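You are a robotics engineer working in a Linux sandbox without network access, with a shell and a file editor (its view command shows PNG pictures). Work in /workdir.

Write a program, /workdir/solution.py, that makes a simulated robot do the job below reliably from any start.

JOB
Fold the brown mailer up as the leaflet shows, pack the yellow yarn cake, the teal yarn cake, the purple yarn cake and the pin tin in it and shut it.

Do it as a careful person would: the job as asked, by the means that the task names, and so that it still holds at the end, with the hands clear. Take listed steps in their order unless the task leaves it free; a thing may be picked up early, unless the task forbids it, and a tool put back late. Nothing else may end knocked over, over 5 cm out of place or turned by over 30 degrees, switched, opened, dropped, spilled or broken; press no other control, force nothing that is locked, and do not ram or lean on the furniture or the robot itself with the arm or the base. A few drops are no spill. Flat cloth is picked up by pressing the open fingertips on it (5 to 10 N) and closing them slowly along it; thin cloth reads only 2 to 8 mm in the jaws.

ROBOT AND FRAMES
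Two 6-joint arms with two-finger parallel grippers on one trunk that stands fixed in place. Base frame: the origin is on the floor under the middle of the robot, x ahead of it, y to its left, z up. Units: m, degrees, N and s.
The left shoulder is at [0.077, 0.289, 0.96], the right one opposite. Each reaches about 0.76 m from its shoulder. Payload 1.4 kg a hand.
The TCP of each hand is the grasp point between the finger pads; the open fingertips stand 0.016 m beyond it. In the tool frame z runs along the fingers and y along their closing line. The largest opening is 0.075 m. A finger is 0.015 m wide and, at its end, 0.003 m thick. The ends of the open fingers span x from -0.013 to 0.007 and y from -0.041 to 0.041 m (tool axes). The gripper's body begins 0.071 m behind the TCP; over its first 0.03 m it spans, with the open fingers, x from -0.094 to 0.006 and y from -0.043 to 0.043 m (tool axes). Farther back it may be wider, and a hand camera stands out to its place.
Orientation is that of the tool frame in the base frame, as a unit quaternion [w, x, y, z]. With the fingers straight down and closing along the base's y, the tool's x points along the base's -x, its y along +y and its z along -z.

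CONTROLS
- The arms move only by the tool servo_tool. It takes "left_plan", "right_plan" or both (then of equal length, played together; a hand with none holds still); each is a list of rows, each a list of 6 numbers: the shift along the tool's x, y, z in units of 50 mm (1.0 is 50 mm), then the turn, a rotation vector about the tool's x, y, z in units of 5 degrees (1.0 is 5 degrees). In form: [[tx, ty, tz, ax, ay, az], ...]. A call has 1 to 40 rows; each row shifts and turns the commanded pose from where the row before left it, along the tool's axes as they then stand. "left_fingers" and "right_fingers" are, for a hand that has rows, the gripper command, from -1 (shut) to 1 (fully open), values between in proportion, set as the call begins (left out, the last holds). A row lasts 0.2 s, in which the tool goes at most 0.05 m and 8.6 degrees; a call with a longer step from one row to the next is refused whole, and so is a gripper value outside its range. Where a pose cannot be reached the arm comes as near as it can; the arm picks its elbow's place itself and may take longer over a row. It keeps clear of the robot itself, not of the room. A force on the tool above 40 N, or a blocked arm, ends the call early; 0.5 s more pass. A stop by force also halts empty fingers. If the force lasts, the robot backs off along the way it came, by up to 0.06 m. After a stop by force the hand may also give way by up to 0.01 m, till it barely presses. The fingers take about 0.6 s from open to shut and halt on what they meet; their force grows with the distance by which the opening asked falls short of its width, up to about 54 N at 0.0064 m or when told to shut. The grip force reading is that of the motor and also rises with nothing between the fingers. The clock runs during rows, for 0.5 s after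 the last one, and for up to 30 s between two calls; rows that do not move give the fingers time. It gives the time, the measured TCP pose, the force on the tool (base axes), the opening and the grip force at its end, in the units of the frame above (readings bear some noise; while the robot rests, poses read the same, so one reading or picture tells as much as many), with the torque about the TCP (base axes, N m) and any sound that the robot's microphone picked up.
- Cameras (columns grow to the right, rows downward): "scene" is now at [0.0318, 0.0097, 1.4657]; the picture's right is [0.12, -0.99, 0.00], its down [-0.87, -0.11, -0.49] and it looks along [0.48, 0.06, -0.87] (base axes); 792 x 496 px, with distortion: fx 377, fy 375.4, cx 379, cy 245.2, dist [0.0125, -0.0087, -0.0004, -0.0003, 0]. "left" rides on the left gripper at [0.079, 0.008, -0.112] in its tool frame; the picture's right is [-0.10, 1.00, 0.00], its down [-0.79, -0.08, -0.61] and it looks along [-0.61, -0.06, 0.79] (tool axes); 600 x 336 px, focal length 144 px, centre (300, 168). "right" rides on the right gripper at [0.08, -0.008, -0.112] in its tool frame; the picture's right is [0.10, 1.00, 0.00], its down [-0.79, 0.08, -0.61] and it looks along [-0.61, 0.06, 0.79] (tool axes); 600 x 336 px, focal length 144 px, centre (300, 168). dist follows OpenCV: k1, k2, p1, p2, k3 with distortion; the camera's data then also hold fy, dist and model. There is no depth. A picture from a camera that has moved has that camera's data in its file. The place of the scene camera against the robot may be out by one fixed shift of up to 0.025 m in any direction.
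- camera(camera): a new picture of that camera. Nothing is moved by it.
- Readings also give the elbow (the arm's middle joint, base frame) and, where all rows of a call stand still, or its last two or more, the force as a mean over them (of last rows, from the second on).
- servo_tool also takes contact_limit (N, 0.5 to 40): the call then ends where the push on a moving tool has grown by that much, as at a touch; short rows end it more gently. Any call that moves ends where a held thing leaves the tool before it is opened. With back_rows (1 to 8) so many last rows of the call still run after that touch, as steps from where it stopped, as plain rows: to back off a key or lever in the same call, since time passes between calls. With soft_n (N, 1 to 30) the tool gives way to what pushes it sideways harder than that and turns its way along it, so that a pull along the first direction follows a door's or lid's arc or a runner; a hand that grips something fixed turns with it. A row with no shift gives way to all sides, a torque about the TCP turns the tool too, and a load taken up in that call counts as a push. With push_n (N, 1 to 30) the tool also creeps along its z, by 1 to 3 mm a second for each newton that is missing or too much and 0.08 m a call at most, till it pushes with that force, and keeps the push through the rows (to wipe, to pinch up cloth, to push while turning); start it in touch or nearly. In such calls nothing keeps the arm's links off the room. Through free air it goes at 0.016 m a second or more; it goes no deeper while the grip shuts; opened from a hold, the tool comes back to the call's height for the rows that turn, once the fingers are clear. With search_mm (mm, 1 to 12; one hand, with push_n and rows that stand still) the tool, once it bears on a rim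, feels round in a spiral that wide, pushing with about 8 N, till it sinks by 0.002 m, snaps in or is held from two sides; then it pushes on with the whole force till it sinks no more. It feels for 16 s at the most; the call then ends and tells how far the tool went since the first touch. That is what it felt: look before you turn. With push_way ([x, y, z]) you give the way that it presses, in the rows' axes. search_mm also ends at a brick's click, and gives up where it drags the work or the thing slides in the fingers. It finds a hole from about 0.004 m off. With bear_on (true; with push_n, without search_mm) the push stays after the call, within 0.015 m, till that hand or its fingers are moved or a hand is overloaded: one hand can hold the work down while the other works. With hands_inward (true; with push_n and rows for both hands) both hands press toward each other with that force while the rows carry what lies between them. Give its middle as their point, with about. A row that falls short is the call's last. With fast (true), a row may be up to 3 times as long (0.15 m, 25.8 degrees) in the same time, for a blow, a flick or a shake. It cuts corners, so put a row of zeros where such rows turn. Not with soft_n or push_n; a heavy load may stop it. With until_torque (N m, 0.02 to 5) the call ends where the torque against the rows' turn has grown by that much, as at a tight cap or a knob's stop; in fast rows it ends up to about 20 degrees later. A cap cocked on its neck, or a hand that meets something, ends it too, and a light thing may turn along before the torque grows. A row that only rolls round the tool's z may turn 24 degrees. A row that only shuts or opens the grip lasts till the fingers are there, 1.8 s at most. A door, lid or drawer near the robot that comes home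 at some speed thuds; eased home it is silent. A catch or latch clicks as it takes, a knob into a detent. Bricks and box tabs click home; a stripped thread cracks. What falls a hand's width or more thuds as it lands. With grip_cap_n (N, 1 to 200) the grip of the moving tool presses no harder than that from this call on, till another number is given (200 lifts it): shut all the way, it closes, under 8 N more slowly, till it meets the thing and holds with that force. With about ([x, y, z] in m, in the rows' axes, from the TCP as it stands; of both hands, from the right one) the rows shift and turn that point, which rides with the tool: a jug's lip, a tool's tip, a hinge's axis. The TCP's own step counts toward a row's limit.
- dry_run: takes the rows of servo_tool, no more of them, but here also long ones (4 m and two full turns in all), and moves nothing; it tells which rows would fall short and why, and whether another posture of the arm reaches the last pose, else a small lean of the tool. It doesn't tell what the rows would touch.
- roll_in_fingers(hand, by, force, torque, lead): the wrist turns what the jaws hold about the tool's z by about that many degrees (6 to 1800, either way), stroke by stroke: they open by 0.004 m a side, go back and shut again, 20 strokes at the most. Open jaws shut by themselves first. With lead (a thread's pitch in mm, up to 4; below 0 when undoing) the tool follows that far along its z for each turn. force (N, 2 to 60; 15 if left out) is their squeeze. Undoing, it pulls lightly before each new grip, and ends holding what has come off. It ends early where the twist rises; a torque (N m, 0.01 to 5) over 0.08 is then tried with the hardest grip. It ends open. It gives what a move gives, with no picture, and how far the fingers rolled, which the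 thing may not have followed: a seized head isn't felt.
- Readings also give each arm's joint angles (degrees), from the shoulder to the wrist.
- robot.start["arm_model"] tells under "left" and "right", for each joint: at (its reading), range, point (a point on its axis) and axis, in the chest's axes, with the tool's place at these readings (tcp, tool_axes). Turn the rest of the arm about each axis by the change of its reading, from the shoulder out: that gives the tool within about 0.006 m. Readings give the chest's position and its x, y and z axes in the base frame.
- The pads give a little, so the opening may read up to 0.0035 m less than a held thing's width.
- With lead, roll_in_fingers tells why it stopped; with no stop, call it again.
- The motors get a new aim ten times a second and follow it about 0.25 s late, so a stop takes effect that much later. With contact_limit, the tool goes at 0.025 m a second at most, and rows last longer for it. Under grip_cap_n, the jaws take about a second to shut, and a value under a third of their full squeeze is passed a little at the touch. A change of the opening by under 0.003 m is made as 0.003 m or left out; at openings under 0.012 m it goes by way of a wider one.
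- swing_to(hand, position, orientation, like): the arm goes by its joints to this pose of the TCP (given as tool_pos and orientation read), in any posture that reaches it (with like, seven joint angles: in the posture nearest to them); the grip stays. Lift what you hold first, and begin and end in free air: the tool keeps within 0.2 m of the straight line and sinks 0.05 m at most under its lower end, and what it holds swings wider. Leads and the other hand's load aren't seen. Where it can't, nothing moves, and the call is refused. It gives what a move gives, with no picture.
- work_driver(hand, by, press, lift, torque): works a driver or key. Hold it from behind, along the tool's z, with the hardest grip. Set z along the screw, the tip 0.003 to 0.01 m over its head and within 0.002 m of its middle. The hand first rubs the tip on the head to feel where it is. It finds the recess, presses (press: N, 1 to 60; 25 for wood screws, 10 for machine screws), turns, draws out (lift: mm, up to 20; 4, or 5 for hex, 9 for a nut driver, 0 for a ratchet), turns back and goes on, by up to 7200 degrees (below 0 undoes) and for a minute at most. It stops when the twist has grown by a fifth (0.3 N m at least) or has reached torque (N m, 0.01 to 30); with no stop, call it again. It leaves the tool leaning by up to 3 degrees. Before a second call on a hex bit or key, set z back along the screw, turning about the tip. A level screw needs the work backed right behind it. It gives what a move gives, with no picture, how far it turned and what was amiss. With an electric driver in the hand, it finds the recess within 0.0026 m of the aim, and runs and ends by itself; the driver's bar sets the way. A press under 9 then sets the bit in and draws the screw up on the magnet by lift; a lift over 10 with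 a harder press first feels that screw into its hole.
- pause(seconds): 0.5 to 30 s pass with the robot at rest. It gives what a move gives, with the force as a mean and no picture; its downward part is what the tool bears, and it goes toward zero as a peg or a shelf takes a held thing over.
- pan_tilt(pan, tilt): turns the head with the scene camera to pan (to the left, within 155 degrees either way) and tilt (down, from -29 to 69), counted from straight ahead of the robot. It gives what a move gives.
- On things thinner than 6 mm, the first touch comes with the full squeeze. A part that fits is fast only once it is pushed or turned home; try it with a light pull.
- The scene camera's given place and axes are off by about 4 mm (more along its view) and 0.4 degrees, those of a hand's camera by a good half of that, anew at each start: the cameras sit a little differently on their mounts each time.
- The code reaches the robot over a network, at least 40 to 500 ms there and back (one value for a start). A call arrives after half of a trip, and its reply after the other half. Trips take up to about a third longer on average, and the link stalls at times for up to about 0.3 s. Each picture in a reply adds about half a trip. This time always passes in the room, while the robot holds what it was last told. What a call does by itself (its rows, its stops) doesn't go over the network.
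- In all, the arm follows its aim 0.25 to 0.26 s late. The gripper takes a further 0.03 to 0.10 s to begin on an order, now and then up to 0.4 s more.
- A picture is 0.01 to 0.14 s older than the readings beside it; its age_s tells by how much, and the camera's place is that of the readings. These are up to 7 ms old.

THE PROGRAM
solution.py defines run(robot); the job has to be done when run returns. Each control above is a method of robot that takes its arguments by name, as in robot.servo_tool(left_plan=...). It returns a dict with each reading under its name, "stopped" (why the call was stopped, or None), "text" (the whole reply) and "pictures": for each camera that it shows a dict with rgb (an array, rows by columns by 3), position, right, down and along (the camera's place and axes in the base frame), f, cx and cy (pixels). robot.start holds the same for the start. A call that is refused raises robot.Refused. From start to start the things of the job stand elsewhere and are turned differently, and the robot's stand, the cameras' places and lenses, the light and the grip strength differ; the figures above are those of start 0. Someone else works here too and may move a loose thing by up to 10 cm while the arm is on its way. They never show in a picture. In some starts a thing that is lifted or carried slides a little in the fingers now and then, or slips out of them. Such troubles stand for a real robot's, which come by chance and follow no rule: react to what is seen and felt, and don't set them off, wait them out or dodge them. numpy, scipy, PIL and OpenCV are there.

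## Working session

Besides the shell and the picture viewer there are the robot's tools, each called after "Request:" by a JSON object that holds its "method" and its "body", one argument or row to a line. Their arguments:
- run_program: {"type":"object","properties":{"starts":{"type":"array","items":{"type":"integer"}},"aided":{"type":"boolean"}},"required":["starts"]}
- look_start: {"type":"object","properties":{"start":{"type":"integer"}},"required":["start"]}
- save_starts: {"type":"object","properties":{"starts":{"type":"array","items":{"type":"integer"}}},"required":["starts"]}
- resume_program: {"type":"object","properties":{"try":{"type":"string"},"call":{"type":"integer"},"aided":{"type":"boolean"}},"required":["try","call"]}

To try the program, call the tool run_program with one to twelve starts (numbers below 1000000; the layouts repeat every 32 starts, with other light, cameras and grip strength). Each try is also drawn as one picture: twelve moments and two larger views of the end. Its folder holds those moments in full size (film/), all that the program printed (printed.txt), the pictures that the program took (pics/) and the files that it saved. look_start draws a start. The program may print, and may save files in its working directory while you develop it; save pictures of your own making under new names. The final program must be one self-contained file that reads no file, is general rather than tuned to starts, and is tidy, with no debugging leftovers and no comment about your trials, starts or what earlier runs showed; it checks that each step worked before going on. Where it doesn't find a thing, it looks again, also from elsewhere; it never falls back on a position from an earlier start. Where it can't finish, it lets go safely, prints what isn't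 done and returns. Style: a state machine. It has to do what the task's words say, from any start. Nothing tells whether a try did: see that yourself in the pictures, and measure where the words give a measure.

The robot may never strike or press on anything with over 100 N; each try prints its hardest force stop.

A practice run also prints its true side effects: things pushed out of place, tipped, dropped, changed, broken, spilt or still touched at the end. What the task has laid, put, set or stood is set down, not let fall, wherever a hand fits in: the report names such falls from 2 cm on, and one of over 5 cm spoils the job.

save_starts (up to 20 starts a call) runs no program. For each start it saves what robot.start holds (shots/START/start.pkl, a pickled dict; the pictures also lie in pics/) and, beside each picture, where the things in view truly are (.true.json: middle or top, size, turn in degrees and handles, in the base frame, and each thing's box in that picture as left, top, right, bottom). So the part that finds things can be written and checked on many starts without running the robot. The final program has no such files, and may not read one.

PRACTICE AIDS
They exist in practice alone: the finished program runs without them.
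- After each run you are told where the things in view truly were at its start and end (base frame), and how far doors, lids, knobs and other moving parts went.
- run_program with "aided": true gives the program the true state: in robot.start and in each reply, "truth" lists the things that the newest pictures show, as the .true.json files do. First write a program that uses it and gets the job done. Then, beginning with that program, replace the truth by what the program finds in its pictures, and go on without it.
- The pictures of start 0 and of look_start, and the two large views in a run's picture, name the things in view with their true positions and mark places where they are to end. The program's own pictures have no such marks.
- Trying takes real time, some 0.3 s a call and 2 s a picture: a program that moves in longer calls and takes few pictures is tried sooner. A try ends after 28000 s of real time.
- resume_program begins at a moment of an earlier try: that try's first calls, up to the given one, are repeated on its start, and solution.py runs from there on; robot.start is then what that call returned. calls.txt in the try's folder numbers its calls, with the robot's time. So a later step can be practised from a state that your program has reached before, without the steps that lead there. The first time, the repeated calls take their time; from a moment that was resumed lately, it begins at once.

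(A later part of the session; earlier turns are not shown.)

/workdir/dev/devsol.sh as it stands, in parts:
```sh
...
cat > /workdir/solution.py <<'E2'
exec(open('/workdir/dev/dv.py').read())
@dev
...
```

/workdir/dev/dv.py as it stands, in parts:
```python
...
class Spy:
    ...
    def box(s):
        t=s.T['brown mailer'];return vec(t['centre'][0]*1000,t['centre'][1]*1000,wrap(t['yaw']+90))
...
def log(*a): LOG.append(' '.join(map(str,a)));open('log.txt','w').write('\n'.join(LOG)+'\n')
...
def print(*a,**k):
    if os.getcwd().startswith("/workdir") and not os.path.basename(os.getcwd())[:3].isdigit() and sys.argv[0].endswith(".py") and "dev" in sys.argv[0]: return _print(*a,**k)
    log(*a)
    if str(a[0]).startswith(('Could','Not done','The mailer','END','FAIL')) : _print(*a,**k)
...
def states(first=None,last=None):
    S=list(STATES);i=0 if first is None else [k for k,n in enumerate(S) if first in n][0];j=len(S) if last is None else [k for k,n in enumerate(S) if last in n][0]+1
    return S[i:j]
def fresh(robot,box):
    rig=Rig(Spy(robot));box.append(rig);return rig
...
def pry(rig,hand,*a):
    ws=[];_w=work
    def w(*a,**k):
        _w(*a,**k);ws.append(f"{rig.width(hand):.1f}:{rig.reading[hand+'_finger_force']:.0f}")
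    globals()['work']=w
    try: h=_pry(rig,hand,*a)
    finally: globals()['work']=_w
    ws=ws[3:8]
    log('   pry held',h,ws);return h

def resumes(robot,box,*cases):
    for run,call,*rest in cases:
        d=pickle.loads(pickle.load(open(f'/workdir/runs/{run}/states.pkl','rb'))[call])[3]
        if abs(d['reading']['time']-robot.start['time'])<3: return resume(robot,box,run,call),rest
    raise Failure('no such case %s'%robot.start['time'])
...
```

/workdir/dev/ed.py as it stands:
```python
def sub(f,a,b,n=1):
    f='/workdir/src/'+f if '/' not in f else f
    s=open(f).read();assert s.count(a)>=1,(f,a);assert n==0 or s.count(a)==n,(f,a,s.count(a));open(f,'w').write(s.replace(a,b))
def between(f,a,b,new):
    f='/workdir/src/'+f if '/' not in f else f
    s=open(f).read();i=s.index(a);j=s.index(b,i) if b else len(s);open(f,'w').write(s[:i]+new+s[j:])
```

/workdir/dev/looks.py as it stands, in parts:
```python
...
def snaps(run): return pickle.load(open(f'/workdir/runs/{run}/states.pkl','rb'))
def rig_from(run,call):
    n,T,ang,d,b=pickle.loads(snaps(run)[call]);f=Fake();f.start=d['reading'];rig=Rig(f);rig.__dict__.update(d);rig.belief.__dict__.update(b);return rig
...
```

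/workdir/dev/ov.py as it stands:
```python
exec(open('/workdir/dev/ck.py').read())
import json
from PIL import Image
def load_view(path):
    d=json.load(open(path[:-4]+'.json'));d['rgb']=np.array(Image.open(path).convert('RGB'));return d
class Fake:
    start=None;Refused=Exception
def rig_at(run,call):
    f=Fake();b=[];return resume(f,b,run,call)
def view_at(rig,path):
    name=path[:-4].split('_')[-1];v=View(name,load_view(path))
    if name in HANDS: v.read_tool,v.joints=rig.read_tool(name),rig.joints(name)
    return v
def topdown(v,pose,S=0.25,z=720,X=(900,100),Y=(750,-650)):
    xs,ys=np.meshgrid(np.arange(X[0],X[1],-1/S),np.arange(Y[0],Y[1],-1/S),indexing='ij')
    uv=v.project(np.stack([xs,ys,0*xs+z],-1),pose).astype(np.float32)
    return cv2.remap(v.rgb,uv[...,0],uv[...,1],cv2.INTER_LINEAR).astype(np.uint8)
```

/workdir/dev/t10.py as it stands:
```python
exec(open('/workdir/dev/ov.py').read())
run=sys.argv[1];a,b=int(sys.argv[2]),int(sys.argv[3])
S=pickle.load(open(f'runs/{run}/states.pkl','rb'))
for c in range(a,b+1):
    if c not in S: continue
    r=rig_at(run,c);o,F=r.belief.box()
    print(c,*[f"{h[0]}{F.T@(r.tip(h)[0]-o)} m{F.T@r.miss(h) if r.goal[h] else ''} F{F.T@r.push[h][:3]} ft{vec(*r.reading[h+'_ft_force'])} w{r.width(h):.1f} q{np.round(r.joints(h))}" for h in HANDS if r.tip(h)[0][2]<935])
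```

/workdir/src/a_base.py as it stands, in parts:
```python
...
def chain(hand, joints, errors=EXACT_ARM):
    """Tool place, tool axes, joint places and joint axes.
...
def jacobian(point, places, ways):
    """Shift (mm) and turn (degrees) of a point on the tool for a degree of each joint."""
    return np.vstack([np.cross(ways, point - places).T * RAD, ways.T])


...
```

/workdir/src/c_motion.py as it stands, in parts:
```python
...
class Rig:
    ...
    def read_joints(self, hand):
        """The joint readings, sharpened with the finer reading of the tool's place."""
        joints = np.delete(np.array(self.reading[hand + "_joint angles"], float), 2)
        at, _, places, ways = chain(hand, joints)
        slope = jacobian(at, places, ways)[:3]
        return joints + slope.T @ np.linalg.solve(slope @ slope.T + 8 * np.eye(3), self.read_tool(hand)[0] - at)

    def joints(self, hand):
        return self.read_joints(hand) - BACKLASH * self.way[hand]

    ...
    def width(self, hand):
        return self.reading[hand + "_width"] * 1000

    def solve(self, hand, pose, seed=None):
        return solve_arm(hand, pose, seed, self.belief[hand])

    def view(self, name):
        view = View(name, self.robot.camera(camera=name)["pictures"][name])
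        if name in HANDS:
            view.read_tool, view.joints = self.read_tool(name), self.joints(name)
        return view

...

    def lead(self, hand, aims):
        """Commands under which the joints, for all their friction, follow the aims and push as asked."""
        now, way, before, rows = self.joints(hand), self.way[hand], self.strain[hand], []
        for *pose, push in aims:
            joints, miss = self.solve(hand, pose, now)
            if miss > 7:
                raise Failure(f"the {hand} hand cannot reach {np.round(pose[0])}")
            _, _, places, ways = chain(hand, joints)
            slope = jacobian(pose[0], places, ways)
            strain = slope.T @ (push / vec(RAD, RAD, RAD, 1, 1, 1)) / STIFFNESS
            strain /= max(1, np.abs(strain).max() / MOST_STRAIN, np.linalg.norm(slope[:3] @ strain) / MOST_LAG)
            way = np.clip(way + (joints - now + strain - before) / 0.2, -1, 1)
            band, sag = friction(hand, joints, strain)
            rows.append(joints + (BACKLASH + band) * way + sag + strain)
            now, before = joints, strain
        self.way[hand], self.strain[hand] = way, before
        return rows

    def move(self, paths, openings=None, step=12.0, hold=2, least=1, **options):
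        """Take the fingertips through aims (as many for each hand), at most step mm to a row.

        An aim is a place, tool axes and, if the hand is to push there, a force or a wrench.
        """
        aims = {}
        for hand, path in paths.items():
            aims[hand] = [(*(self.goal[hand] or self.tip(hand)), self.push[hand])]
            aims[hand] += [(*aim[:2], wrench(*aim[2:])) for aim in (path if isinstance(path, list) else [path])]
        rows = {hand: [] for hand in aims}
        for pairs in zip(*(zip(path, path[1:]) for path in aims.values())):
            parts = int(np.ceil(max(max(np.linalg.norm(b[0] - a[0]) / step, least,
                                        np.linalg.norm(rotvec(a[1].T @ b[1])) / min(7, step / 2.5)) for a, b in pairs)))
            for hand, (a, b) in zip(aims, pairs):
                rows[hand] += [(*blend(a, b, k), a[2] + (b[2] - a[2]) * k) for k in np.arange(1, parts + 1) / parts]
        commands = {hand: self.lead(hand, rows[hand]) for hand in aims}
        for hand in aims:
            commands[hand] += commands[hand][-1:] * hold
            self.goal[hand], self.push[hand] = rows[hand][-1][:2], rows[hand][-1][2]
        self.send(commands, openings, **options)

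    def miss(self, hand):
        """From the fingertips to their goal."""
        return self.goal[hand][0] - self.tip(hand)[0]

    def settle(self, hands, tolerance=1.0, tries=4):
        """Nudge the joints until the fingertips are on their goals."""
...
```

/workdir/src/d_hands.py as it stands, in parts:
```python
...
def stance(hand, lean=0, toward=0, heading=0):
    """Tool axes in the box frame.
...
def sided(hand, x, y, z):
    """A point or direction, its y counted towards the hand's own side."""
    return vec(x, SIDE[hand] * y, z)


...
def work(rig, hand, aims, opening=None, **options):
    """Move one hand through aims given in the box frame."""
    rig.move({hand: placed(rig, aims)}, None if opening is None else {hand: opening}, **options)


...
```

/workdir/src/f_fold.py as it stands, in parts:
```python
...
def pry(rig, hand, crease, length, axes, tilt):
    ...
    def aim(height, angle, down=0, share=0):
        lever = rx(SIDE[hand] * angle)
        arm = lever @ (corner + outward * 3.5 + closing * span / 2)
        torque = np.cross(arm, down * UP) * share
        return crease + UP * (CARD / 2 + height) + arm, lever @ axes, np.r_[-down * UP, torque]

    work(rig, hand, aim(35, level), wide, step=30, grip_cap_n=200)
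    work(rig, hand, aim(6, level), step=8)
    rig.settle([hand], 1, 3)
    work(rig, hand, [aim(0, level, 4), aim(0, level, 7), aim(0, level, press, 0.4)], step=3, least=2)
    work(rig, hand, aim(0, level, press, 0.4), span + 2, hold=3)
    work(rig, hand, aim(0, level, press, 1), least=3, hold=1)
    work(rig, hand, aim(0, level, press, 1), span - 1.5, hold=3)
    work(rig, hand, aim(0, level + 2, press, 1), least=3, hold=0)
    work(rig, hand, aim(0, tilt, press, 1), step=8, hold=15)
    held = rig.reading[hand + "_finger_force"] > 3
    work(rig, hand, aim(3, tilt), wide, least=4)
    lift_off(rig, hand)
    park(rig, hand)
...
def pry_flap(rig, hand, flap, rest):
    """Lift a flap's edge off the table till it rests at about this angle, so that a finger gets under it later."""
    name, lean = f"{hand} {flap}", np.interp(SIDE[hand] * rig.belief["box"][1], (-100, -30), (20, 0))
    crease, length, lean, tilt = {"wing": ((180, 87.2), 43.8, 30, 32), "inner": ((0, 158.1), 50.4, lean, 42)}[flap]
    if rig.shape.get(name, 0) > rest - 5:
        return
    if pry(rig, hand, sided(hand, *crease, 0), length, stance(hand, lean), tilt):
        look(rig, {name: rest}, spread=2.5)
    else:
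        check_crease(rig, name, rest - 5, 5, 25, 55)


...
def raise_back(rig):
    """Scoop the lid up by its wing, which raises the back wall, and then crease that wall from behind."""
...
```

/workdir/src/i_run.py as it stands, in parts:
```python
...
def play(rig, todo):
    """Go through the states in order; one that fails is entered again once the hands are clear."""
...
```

```bash
cd /workdir; cat runs/126_start149/log.txt
```

```text
18 2 0 w41.6 f6.5 r-3.1 m[8.5 0.9 5.7] z10 | w41.6 f5.3 r-1.1 m[ 9.9 -0.2  5.9] z8 | w38.1 f3.4 r-0.6 m[9.6 1.  5.1] z6 | w37.4 f0.1 r3.9 m[11.   1.1  6.6] z11
26 0 0 w42.3 f5.9 r-2.8 m[11.9  1.3  6. ] z12 | w42.3 f5.9 r-2.7 m[11.8  1.2  5.7] z9 | w37.8 f2.5 r-2.3 m[12.3  3.1  5.3] z8 | w37.4 f0.0 r2.1 m[13.3  2.3  6.4] z10
26 2 0 w42.0 f6.6 r-3.1 m[ 8.9 -0.4  5.8] z11 | w41.6 f5.3 r-0.8 m[10.1  0.2  5.6] z8 | w38.1 f2.9 r-0.4 m[10.1  0.7  5.1] z6 | w37.8 f0.1 r4.0 m[11.   1.   6.5] z11
26 4 0 w41.6 f6.0 r-2.8 m[9.5 0.6 5.4] z11 | w41.3 f3.6 r0.8 m[11.1  0.9  5.8] z10 | w38.1 f3.5 r1.5 m[10.4  2.1  5.1] z8 | w37.1 f0.0 r6.1 m[11.5  1.5  6.8] z12
18 4 0 w42.3 f7.2 r-2.7 m[8.9 1.3 5.6] z10 | w41.6 f2.0 r1.2 m[12.1  1.6  5.6] z8 | w38.1 f3.1 r1.7 m[11.3  3.   4.7] z6 | w37.4 f0.0 r6.1 m[12.6  2.5  6.7] z12
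26 0 2 w40.6 f0.8 r-1.0 m[11.5  0.2  5.8] z8 | w40.6 f0.9 r-0.8 m[11.4  0.1  5.6] z9 | w37.8 f2.4 r-0.5 m[11.4  1.9  5.4] z7 | w37.4 f0.0 r4.3 m[12.5  0.8  6.3] z11
[193]  box[ 375. -105.    3.] 
END call 193
```

```bash
cd /workdir; cat > dev/t21.py <<'E'
exec(open('/workdir/dev/looks.py').read())
np.set_printoptions(precision=2)
run=sys.argv[1]
for c in range(int(sys.argv[2]),int(sys.argv[3])):
    if c not in snaps(run): continue
    r=rig_from(run,c);h='right';q=r.read_joints(h);p,R=r.tip(h);_,_,pl,w=chain(h,q);J=jacobian(p,pl,w)
    tau=(r.command[h]-q)*STIFFNESS;F=np.linalg.solve(J.T/RAD,tau) if 0 else np.linalg.solve(J.T,tau*RAD)
    print(c,q,'lag',r.command[h]-q,'strain',r.strain[h],'way',r.way[h],'F',F[:3],'ft',vec(*r.reading[h+'_ft_force']))
E
python3 dev/t21.py 126_start149 124 145
```

```text
125 [11.   45.24 99.7   1.41 91.    4.3 ] lag [ 0.06 -1.78  0.87 -1.07  0.74  0.89] strain [0. 0. 0. 0. 0. 0.] way [ 0.16 -1.    1.   -0.9   0.85  1.  ] F [-14.42  -2.17   5.33] ft [ 2.5 -0.2 -1.8]
126 [11.15 46.72 99.81  2.31 90.88  3.9 ] lag [ 0.18  5.03  3.2   7.78  1.22 -1.04] strain [ 0.    4.64  2.8   8.    0.35 -0.31] way [ 0.48  1.    1.    1.    1.   -1.  ] F [ -1.92   0.12 -15.07] ft [ 1.   1.5 12.9]
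127 [ 11.    46.39 100.19   1.6   90.6    3.9 ] lag [ 0.25  3.16  2.82  5.16  1.51 -0.69] strain [ 0.    4.64  2.8   8.    0.35 -0.31] way [ 0.36 -1.    1.   -1.    1.   -0.61] F [-7.43 -0.53 -9.54] ft [ 2.5  1.  10.5]
128 [12.1  46.38 99.77  2.68 92.6   3.6 ] lag [ 0.39  3.31  1.48  8.15  2.12 -1.51] strain [ 0.    4.64  2.81  8.02  0.76 -0.75] way [ 1.   -0.89 -1.    1.    1.   -1.  ] F [ 4.97  2.4  -8.32] ft [ 0.  -0.8  8.2]
129 [12.12 46.29 99.66  2.78 93.09  3.5 ] lag [ 0.28  3.28  1.58  4.72  1.63 -0.83] strain [ 0.    4.64  2.81  8.02  0.76 -0.75] way [ 0.86 -1.   -1.   -1.    1.   -0.38] F [ 2.47  1.58 -9.86] ft [ 1.5 -0.4  6.3]
130 [14.07 46.89 98.23  5.12 97.91  3.5 ] lag [ 0.51  4.75  1.79  7.4   0.84 -1.04] strain [ 0.    4.73  2.86  7.9  -0.44 -0.42] way [ 1.    0.52 -1.    1.    1.   -0.36] F [  7.62   3.77 -13.67] ft [-0.1 -0.8 10.7]
131 [ 11.36  46.17 100.14   2.13  91.91   3.4 ] lag [-0.95  3.34  2.86  4.68 -0.78  0.1 ] strain [ 0.    4.61  2.79  8.06  1.22 -0.88] way [-1.   -1.    1.   -1.   -1.    0.35] F [ -6.47  -4.54 -10.48] ft [ 2.1  1.7 12.3]
132 [11.12 45.5  99.31  0.5  90.29  4.1 ] lag [-0.71 -1.73 -0.89 -0.72 -0.2   0.77] strain [0. 0. 0. 0. 0. 0.] way [-1. -1. -1. -1. -1.  1.] F [ 0.23 -2.03  6.03] ft [-0.6  0.4 -3. ]
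133 [10.98 43.2  99.02  4.32 90.81  4.1 ] lag [-0.59 -1.82 -0.43  0.46  0.89  0.69] strain [0. 0. 0. 0. 0. 0.] way [-1.   -1.   -0.49  1.    1.    0.92] F [-3.53 -2.17  6.55] ft [-0.1  1.2 -2.3]
134 [10.84 45.51 99.9   1.29 90.89  4.2 ] lag [-0.41  1.43  0.66 -1.03  0.82  0.58] strain [0. 0. 0. 0. 0. 0.] way [-0.96  1.    1.   -1.    1.    0.89] F [ 0.12 -0.95 -5.76] ft [0.8 0.6 1.2]
137 [ 10.95  45.31 100.49   1.59  91.08   4.1 ] lag [-0.1  -0.8   0.47  0.92  0.6   0.33] strain [0. 0. 0. 0. 0. 0.] way [-0.31 -0.41  1.    1.    0.87  0.49] F [-6.28 -1.31  3.13] ft [ 3.2  0.2 -1. ]
138 [ 11.01  46.36 100.44   2.47  90.9    4.  ] lag [-0.12  5.37  2.57  7.62  1.21 -1.14] strain [ 0.    4.64  2.8   8.    0.35 -0.31] way [-0.24  0.98  0.99  1.    1.   -1.  ] F [  4.39   0.33 -16.31] ft [-0.2  0.2 13.9]
139 [ 10.94  46.36 100.1    2.61  90.79   4.  ] lag [-0.12  4.54  1.58  4.15  1.32 -1.14] strain [ 0.    4.64  2.8   8.    0.35 -0.31] way [-0.35  0.23 -1.   -1.    1.   -1.  ] F [  7.24   0.89 -14.71] ft [-4.6 -0.2 11.8]
140 [11.01 46.29 99.98  2.79 90.89  4.  ] lag [-0.13  3.34  1.68  4.37  2.21 -1.8 ] strain [ 0.    4.61  2.79  8.06  1.22 -0.88] way [-0.23 -0.89 -1.   -0.79  1.   -1.  ] F [  2.01  -0.18 -10.3 ] ft [-0.2  0.6  8.6]
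141 [ 10.89  46.19 100.     3.    91.1    3.5 ] lag [-0.1   3.32  1.67  3.81  2.01 -1.3 ] strain [ 0.    4.61  2.79  8.06  1.22 -0.88] way [-0.38 -1.   -1.   -1.    1.   -1.  ] F [  1.72  -0.02 -10.49] ft [-1.3  0.6  7.8]
142 [13.19 46.59 98.7   5.2  95.91  3.6 ] lag [ 0.56  4.32  1.84  6.65  1.21 -0.77] strain [ 0.    4.69  2.84  7.96  0.04 -0.55] way [ 1.    0.03 -1.    1.    1.   -0.05] F [  5.21   3.27 -12.59] ft [-1.9 -0.8 10.5]
143 [10.8  46.34 99.8   3.09 90.8   3.6 ] lag [-0.39  3.17  3.2   3.72  0.34  0.05] strain [ 0.    4.61  2.79  8.06  1.22 -0.88] way [-1.   -1.    1.   -1.   -1.    0.51] F [-10.68  -3.25 -10.37] ft [ 2.4  0.  11. ]
144 [10.28 45.62 98.98  1.18 90.61  3.7 ] lag [ 0.2  -1.85 -0.57 -1.39 -0.51  1.17] strain [0. 0. 0. 0. 0. 0.] way [-0.89 -1.   -1.   -1.   -1.    1.  ] F [-3.68  0.23  5.97] ft [-0.9 -0.5 -2.2]
```

```bash
cd /workdir; python3 - <<'E'
exec(open('/workdir/dev/ed.py').read())
sub('c_motion.py','''    def lead(self, hand, aims):
        """Commands under which the joints, for all their friction, follow the aims and push as asked."""
        now, way, before, rows = self.joints(hand), self.way[hand], self.strain[hand], []
''','''    def lead(self, hand, aims, steady):
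        """Commands under which the joints, for all their friction, follow the aims and push as asked.

        To keep a hard push steady they go on from the last goal, past which that push bends the joints.
        """
        now, way, before, rows = self.joints(hand), self.way[hand], self.strain[hand], []
        if steady:
            now = self.solve(hand, self.goal[hand], now)[0]
''')
sub('c_motion.py','hold=2, least=1, **options):','hold=2, least=1, steady=False, **options):')
sub('c_motion.py','self.lead(hand, rows[hand]) for','self.lead(hand, rows[hand], steady) for')
between('f_fold.py','    work(rig, hand, aim(0, level, press, 0.4), span + 2','    held = ','''    work(rig, hand, aim(0, level, press, 0.4), span - 1.5, hold=3, steady=True)
    work(rig, hand, aim(0, level + 2, press, 1), least=3, hold=0, steady=True)
    work(rig, hand, aim(0, tilt, press, 1), step=8, hold=15, steady=True)
''')
sub('f_fold.py','"wing": ((180, 87.2), 43.8, 30, 32)','"wing": ((168, 87.2), 43.8, 32, 32)')
sub('/workdir/dev/dv.py','ws=ws[3:8]','ws=ws[3:6]')
E
cat > solution.py <<'E'
exec(open('/workdir/dev/dv.py').read())
@dev
def run(robot,box):
    rig,r=resumes(robot,box,('122_start159',190,1),('122_start149',121,0))
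    if r[0]:
        raise_back(rig)
        play(rig,states("raise the front wall"))
    else:
        pry_flap(rig,"right","wing",15)
        play(rig,states("lift the right edge","raise the front wall"))
E
```

```text
(no output)
```

Request:
{"method": "resume_program", "body": {
  "try": "122_start149",
  "call": 121,
  "aided": true
}}

```text
start 149: the program ran to its end; ended at 249 s after 13 calls; force stops 0; side effects: none; picture: runs/127_start149/film.png
truly, at the start (base frame, m): brown mailer middle [0.438, -0.264, 0.721], turned -15.0 degrees; yellow yarn cake middle [0.37, -0.434, 0.734], turned 167.0 degrees; brown mailer inside top [0.439, -0.26, 0.723], turned -15.0 degrees; teal yarn cake middle [0.576, -0.459, 0.734], turned 64.0 degrees; purple yarn cake middle [0.356, 0.023, 0.734], turned -97.0 degrees; pin tin middle [0.33, 0.092, 0.73], turned -118.0 degrees; brown mailer left front ear middle [0.303, -0.309, 0.721], turned to -0.0 degrees (shut 90.0, open 0.0); brown mailer front wall middle [0.417, -0.342, 0.721], turned to 0.0 degrees (shut 90.0, open 0.0); brown mailer left lid wing middle [0.378, -0.081, 0.721], turned to 0.0 degrees (shut 90.0, open 0.0); brown mailer left outer wall middle [0.318, -0.231, 0.721], turned to -0.0 degrees (shut 90.0, open 0.0); brown mailer left wall top middle [0.289, -0.224, 0.721], turned to -0.0 degrees (shut 90.0, open 0.0); brown mailer left back ear middle [0.345, -0.157, 0.721], turned to 0.0 degrees (shut 90.0, open 0.0); brown mailer left inner wall middle [0.261, -0.216, 0.721], turned to -0.0 degrees (shut 90.0, open 0.0); brown mailer lid middle [0.48, -0.11, 0.721], turned to -0.0 degrees (shut 90.0, open 0.0); brown mailer tuck flap middle [0.5, -0.038, 0.721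], turned to -0.0 degrees (shut 90.0, open 0.0); brown mailer right front ear middle [0.532, -0.372, 0.721], turned to -0.0 degrees (shut 90.0, open 0.0)
truly, at the end (base frame, m): brown mailer middle [0.379, -0.105, 0.722], turned -87.0 degrees; yellow yarn cake middle [0.37, -0.434, 0.734], turned 167.0 degrees; brown mailer inside top [0.383, -0.105, 0.723], turned -87.0 degrees; teal yarn cake middle [0.576, -0.459, 0.734], turned 64.0 degrees; purple yarn cake middle [0.311, -0.391, 0.734], turned -81.0 degrees; pin tin middle [0.402, 0.351, 0.73], turned -117.0 degrees; brown mailer right inner wall middle [0.389, -0.289, 0.722], turned to -0.0 degrees (shut 90.0, open 0.0); brown mailer right front ear middle [0.306, -0.227, 0.722], turned to 0.1 degrees (shut 90.0, open 0.0); brown mailer right wall top middle [0.387, -0.26, 0.722], turned to 0.1 degrees (shut 90.0, open 0.0); brown mailer right outer wall middle [0.385, -0.23, 0.722], turned to 0.0 degrees (shut 90.0, open 0.0); brown mailer right back ear middle [0.464, -0.219, 0.722], turned to 0.1 degrees (shut 90.0, open 0.0); brown mailer front wall middle [0.299, -0.109, 0.722], turned to 0.0 degrees (shut 90.0, open 0.0); brown mailer right lid wing middle [0.545, -0.202, 0.722], turned to 0.0 degrees (shut 90.0, open 0.0); brown mailer left inner wall middle [0.369, 0.079, 0.722], turned to 0.0 degrees (shut 90.0, open 0.0); brown mailer back wall middle [0.459, -0.101, 0.722], turned to -0.1 degrees (shut 90.0, open 0.0); brown mailer left wall top middle [0.37, 0.05, 0.722], turned to -0.0 degrees (shut 90.0, open 0.0)
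truly, parts that move: brown mailer left front ear turns from 90 (shut) to 0 (open) degrees: -0 at the start, -0 to -0 on the way, -0 at the end; brown mailer front wall turns from 90 (shut) to 0 (open) degrees: 0 at the start, 0 to 0 on the way, 0 at the end; brown mailer left lid wing turns from 90 (shut) to 0 (open) degrees: 0 at the start, 0 to 0 on the way, 0 at the end; brown mailer left outer wall turns from 90 (shut) to 0 (open) degrees: -0 at the start, -0 to -0 on the way, -0 at the end; brown mailer left wall top turns from 90 (shut) to 0 (open) degrees: -0 at the start, -0 to -0 on the way, -0 at the end; brown mailer left back ear turns from 90 (shut) to 0 (open) degrees: 0 at the start, 0 to 0 on the way, 0 at the end; brown mailer left inner wall turns from 90 (shut) to 0 (open) degrees: -0 at the start, -0 to -0 on the way, 0 at the end; brown mailer lid turns from 90 (shut) to 0 (open) degrees: -0 at the start, -0 to -0 on the way, 0 at the end
FAILURE the right wing stands at -2 degrees only
END call 134
```

```bash
cd /workdir; cat runs/127_start149/log.txt; python3 dev/t10.py 127_start149 125 131 | cut -c1-200
```

```text
   pry held False ['38.8:7', '38.8:7', '37.1:0']
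  [134] box[ 379. -105.    3.] e[-0.6 -0.9  0.1]
FAILURE the right wing stands at -2 degrees only
END call 134
126 r[ 166.1 -110.7   10.2] m[1.9 0.4 1. ] F[0. 0. 0.] ft[ 1.  -0.2 -0.1] w53.6 q[ 11.  44. 102.  -2.  91.   4.]
127 r[ 157.  -110.9   -1.4] m[11.   0.6  6.6] F[  0.   0. -18.] ft[-1.   0.8 13. ] w53.6 q[ 11.  46. 103.  -1.  91.   4.]
128 r[ 156.7 -110.6   -1.3] m[11.3  0.3  6.5] F[  0.   0. -18.] ft[ 0.3  1.5 12.8] w38.8 q[ 11.  46. 103.  -1.  91.   4.]
129 r[ 156.7 -109.9   -0.8] m[11.3 -0.2  6.8] F[  0.   0. -18.] ft[-1.5 -0.6 14.2] w38.8 q[ 12.  46. 102.  -0.  92.   4.]
130 r[ 157.6 -102.6    9.5] m[10.4 -1.4  8.3] F[  0.   0. -18.] ft[-0.4 -2.5 13.6] w37.1 q[ 25.  53.  90.  12. 126.  -0.]
131 r[ 172.8 -106.5   27.8] m[-4.8  2.5 -7. ] F[0. 0. 0.] ft[ 0.5  0.1 -2.5] w53.9 q[ 25.  52.  88.  11. 129.  -1.]
```

```bash
cd /workdir; ls -t old | head; f=$(ls -t old/build_* | head -1); sed -n '/^def pry(/,/^def raise_back/p' $f; grep -h "pry" runs/10[3-9]*/log.txt runs/11*/log.txt | cut -c1-100 | head -60
```

```text
e_table_119.py
f_fold_119.py
build_1426.py
h_lid.py
g_pack.py
f_fold.py
e_table.py
d_looks.py
d_hands.py
c_motion.py
def pry(rig, hand, crease, outward, length, axes, tilt):
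    """Raise a flap a little: one finger pins the card at its crease, the other levers its edge up."""
    hinge, span, press = np.cross(outward, UP), length + 3, 19
    level, wide = -132 / span, span + 10
    corner = UP * 6.5 * abs(axes[2, 0])
    closing = axes[:, 1] * np.sign(axes[:, 1] @ outward)

    def aim(height, angle, opening, down=0, share=0):
        lever, behind = turn(hinge * angle), 5 if opening > span else 3
        place = crease + UP * (CARD + height) - outward * behind + lever @ (corner + closing * opening / 2)
        force = -down * (UP + 0.2 * outward * bool(share))
        return place, lever @ axes, np.r_[force, np.cross(outward * span * share / 2, down * UP)]

    work(rig, hand, aim(35, level, wide), wide, step=30)
    work(rig, hand, aim(6, level, wide), step=8)
    rig.settle([hand], 1, 3)
    work(rig, hand, [aim(0, level, wide, 4), aim(0, level, wide, 7)], step=3)
    work(rig, hand, aim(0, level, span, press, 0.6), 0, least=4, hold=6, grip_cap_n=8)
    work(rig, hand, aim(0, level + 2, span, press, 1), least=3, hold=0)
    work(rig, hand, aim(0, tilt, span, press, 1), step=8, hold=6)
    work(rig, hand, aim(25, tilt - 5, span), rig.width(hand) + 4, step=10, grip_cap_n=200)


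def pry_flap(rig, hand, name):
    """Lift a flap's edge off the table, so that a finger gets under it later."""
    lean = np.interp(SIDE[hand] * rig.belief["box"][1], (-100, -30), (20, 0))
    crease, outward, length, axes, tilts, least = {
        "front": ((-54, 35, 0), (-1, 0, 0), 52.5, stance(hand, 0, 90, 90), (34, 38), 20),
        "wing": ((168, 87.2, 0), (0, 1, 0), 43.8, stance(hand, 30), (32,), 9),
        "inner": ((0, 158.1, 0), (0, 1, 0), 50.4, stance(hand, lean), (42,), 9)}[name.split()[-1]]
    for tilt in tilts:
        pry(rig, hand, sided(hand, *crease), sided(hand, *outward), length, axes, tilt)
    lift_off(rig, hand, 40)
    park(rig, hand)
    check_crease(rig, name, least, sum(tilts) / 2.5, 0)


def raise_back(rig):
   pry held False [0.0]
   pry held False [0.0]
   pry held True [44.4]
   pry held False [5.6]
   pry held True [30.4]
   pry held True [52.9]
   pry held True [47.6]
   pry held False [0.0]
   pry held False [0.0]
   pry held True [48.8]
   pry held True [44.5]
   pry held True [41.0]
   pry held True [51.5]
   pry held True [48.0]
   pry held False [0.0]
   pry held False [0.0]
   pry held True [46.9]
   pry held True [45.8]
   pry held True [40.9]
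   pry held True [46.9]
   pry held True [46.9]
   pry held True [46.5]
   pry held True [43.9]
   pry held True [40.8]
   pry held True [47.3]
   pry held True [50.4]
   pry held True [39.5]
   pry held False [0.0]
   pry held True [46.5]
   pry held False [0.0]
   pry held True [44.1]
```

```bash
cd /workdir; cat > solution.py <<'E'
exec(open('/workdir/dev/dv.py').read())
def probe(rig,hand,crease,length,axes,lv=0,d=5,bias=1.5,share=.4,top=14,pic=False):
    outward, span, wide,press = sided(hand, 0, 1, 0), length - d, length + 10,18
    level, corner = -132 / length+lv, UP * (CARD / 2 + 6.5 * abs(axes[2, 0]))
    closing = axes[:, 1] * np.sign(axes[:, 1] @ outward)
    def aim(height, angle, down=0, share=0):
        lever = rx(SIDE[hand] * angle)
        arm = lever @ (corner + outward * (d-bias) + closing * span / 2)
        torque = np.cross(arm, down * UP) * share
        return crease + UP * (CARD / 2 + height) + arm, lever @ axes, np.r_[-down * UP, torque]
    out=[]
    def say(see=True):
        o,F=rig.belief.box();p,R=rig.tip(hand);cl=R[:,1]*np.sign(R[:,1]@F@outward)
        s=f"w{rig.width(hand):.1f} f{rig.reading[hand+'_finger_force']:.1f} r{np.arcsin(cl[2])/RAD:.1f} my{(F.T@rig.miss(hand))[1]:.1f} z{rig.reading[hand+'_ft_force'][2]:.0f}"
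        if see: rig.view('right');s+=f" W{rig.robot.fresh.get('right wing')}"
        out.append(s)
    work(rig, hand, aim(20, level), wide, step=30, grip_cap_n=200)
    work(rig, hand, aim(6, level), step=8)
    rig.settle([hand], 1, 3)
    work(rig, hand, [aim(0, level, 4), aim(0, level, 7), aim(0, level, press, share)], step=3, least=2);say(pic)
    work(rig, hand, aim(0, level, press, share), span - 1.5, hold=3,steady=True);say(pic)
    for a in (0,4,8,top):
        work(rig, hand, aim(0, a, press, 1), least=3, hold=1,steady=True);say(a>0)
    work(rig, hand, aim(0, level, press, 1), least=3, hold=1,steady=True)
    work(rig, hand, aim(3, level), wide, least=4)
    log(lv,d,bias,' | '.join(out))
@dev
def run(robot,box):
    rig,r=resumes(robot,box,('122_start149',121,0))
    for k in (dict(pic=True),dict(lv=-2),dict(d=2),dict(bias=4)):
        probe(rig,'right',sided('right',168,87.2,0),43.8,stance('right',30),top=11,**k)
E
```

```text
(no output)
```

Request:
{"method": "resume_program", "body": {
  "try": "122_start149",
  "call": 121,
  "aided": true
}}

```text
start 149: the program ran to its end; ended at 302 s after 65 calls; force stops 0; side effects: none; picture: runs/128_start149/film.png
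truly, at the start (base frame, m): brown mailer middle [0.438, -0.264, 0.721], turned -15.0 degrees; yellow yarn cake middle [0.37, -0.434, 0.734], turned 167.0 degrees; brown mailer inside top [0.439, -0.26, 0.723], turned -15.0 degrees; teal yarn cake middle [0.576, -0.459, 0.734], turned 64.0 degrees; purple yarn cake middle [0.356, 0.023, 0.734], turned -97.0 degrees; pin tin middle [0.33, 0.092, 0.73], turned -118.0 degrees; brown mailer left front ear middle [0.303, -0.309, 0.721], turned to -0.0 degrees (shut 90.0, open 0.0); brown mailer front wall middle [0.417, -0.342, 0.721], turned to 0.0 degrees (shut 90.0, open 0.0); brown mailer left lid wing middle [0.378, -0.081, 0.721], turned to 0.0 degrees (shut 90.0, open 0.0); brown mailer left outer wall middle [0.318, -0.231, 0.721], turned to -0.0 degrees (shut 90.0, open 0.0); brown mailer left wall top middle [0.289, -0.224, 0.721], turned to -0.0 degrees (shut 90.0, open 0.0); brown mailer left back ear middle [0.345, -0.157, 0.721], turned to 0.0 degrees (shut 90.0, open 0.0); brown mailer left inner wall middle [0.261, -0.216, 0.721], turned to -0.0 degrees (shut 90.0, open 0.0); brown mailer lid middle [0.48, -0.11, 0.721], turned to -0.0 degrees (shut 90.0, open 0.0); brown mailer tuck flap middle [0.5, -0.038, 0.721], turned to -0.0 degrees (shut 90.0, open 0.0); brown mailer right front ear middle [0.532, -0.372, 0.721], turned to -0.0 degrees (shut 90.0, open 0.0)
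truly, at the end (base frame, m): brown mailer middle [0.379, -0.106, 0.722], turned -87.0 degrees; yellow yarn cake middle [0.37, -0.434, 0.734], turned 167.0 degrees; brown mailer inside top [0.383, -0.106, 0.723], turned -87.0 degrees; teal yarn cake middle [0.576, -0.459, 0.734], turned 64.0 degrees; purple yarn cake middle [0.311, -0.391, 0.734], turned -81.0 degrees; pin tin middle [0.402, 0.351, 0.73], turned -117.0 degrees; brown mailer right lid wing middle [0.545, -0.204, 0.722], turned to -0.0 degrees (shut 90.0, open 0.0); brown mailer right back ear middle [0.465, -0.22, 0.722], turned to 0.2 degrees (shut 90.0, open 0.0); brown mailer lid middle [0.538, -0.098, 0.722], turned to 0.1 degrees (shut 90.0, open 0.0); brown mailer tuck flap middle [0.614, -0.094, 0.722], turned to 0.3 degrees (shut 90.0, open 0.0); brown mailer back wall middle [0.46, -0.102, 0.722], turned to -0.1 degrees (shut 90.0, open 0.0); brown mailer right outer wall middle [0.386, -0.231, 0.722], turned to 0.0 degrees (shut 90.0, open 0.0); brown mailer right wall top middle [0.388, -0.261, 0.722], turned to 0.0 degrees (shut 90.0, open 0.0); brown mailer right inner wall middle [0.389, -0.29, 0.722], turned to -0.0 degrees (shut 90.0, open 0.0); brown mailer left lid wing middle [0.534, 0.008, 0.722], turned to 0.0 degrees (shut 90.0, open 0.0); brown mailer right front ear middle [0.307, -0.229, 0.722], turned to 0.1 degrees (shut 90.0, open 0.0)
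truly, parts that move: brown mailer left front ear turns from 90 (shut) to 0 (open) degrees: -0 at the start, -0 to -0 on the way, -0 at the end; brown mailer front wall turns from 90 (shut) to 0 (open) degrees: 0 at the start, 0 to 0 on the way, 0 at the end; brown mailer left lid wing turns from 90 (shut) to 0 (open) degrees: 0 at the start, 0 to 0 on the way, 0 at the end; brown mailer left outer wall turns from 90 (shut) to 0 (open) degrees: -0 at the start, -0 to -0 on the way, -0 at the end; brown mailer left wall top turns from 90 (shut) to 0 (open) degrees: -0 at the start, -0 to -0 on the way, -0 at the end; brown mailer left back ear turns from 90 (shut) to 0 (open) degrees: 0 at the start, 0 to 0 on the way, 0 at the end; brown mailer left inner wall turns from 90 (shut) to 0 (open) degrees: -0 at the start, -0 to -0 on the way, 0 at the end; brown mailer lid turns from 90 (shut) to 0 (open) degrees: -0 at the start, -0 to 0.1 on the way, 0.1 at the end
END call 186
```

```bash
cd /workdir; cat runs/128_start149/log.txt; python3 dev/mont.py 128 3 5 240,110,360,200 right::9
```

```text
0 5 1.5 w53.6 f0.0 r-2.7 my1.3 z13 W0.0 | w38.8 f7.6 r-3.0 my1.1 z13 W0.2 | w38.8 f7.9 r-0.6 my0.4 z12 | w38.8 f7.9 r3.6 my0.4 z13 W6.7 | w38.8 f7.2 r7.3 my0.3 z14 W10.4 | w38.8 f7.0 r10.6 my0.0 z12 W13.5
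-2 5 1.5 w53.6 f0.1 r-3.8 my1.2 z14 | w38.1 f4.6 r-3.7 my2.3 z15 | w38.1 f4.4 r0.3 my1.2 z13 | w37.4 f0.1 r4.1 my1.0 z12 W0.0 | w37.4 f0.1 r7.9 my1.0 z12 W0.0 | w37.1 f0.0 r11.1 my0.9 z13 W0.0
0 2 1.5 w54.2 f0.0 r-2.8 my0.8 z13 | w41.3 f7.4 r-2.8 my1.9 z12 | w41.3 f6.6 r-0.0 my1.1 z15 | w41.3 f6.5 r3.8 my1.2 z14 W8.0 | w40.9 f6.0 r7.8 my1.1 z13 W11.9 | w40.9 f5.2 r10.9 my1.1 z13 W15.0
0 5 4 w54.2 f0.1 r-2.8 my0.7 z13 | w38.5 f7.5 r-2.7 my1.0 z14 | w38.5 f7.5 r-0.3 my1.2 z15 | w38.5 f6.7 r3.5 my0.8 z13 W6.9 | w38.5 f7.4 r7.4 my0.7 z14 W10.7 | w36.7 f0.0 r11.0 my0.4 z12 W0.0
END call 186
/workdir/runs/128_start149 (1800, 1350) 9
```

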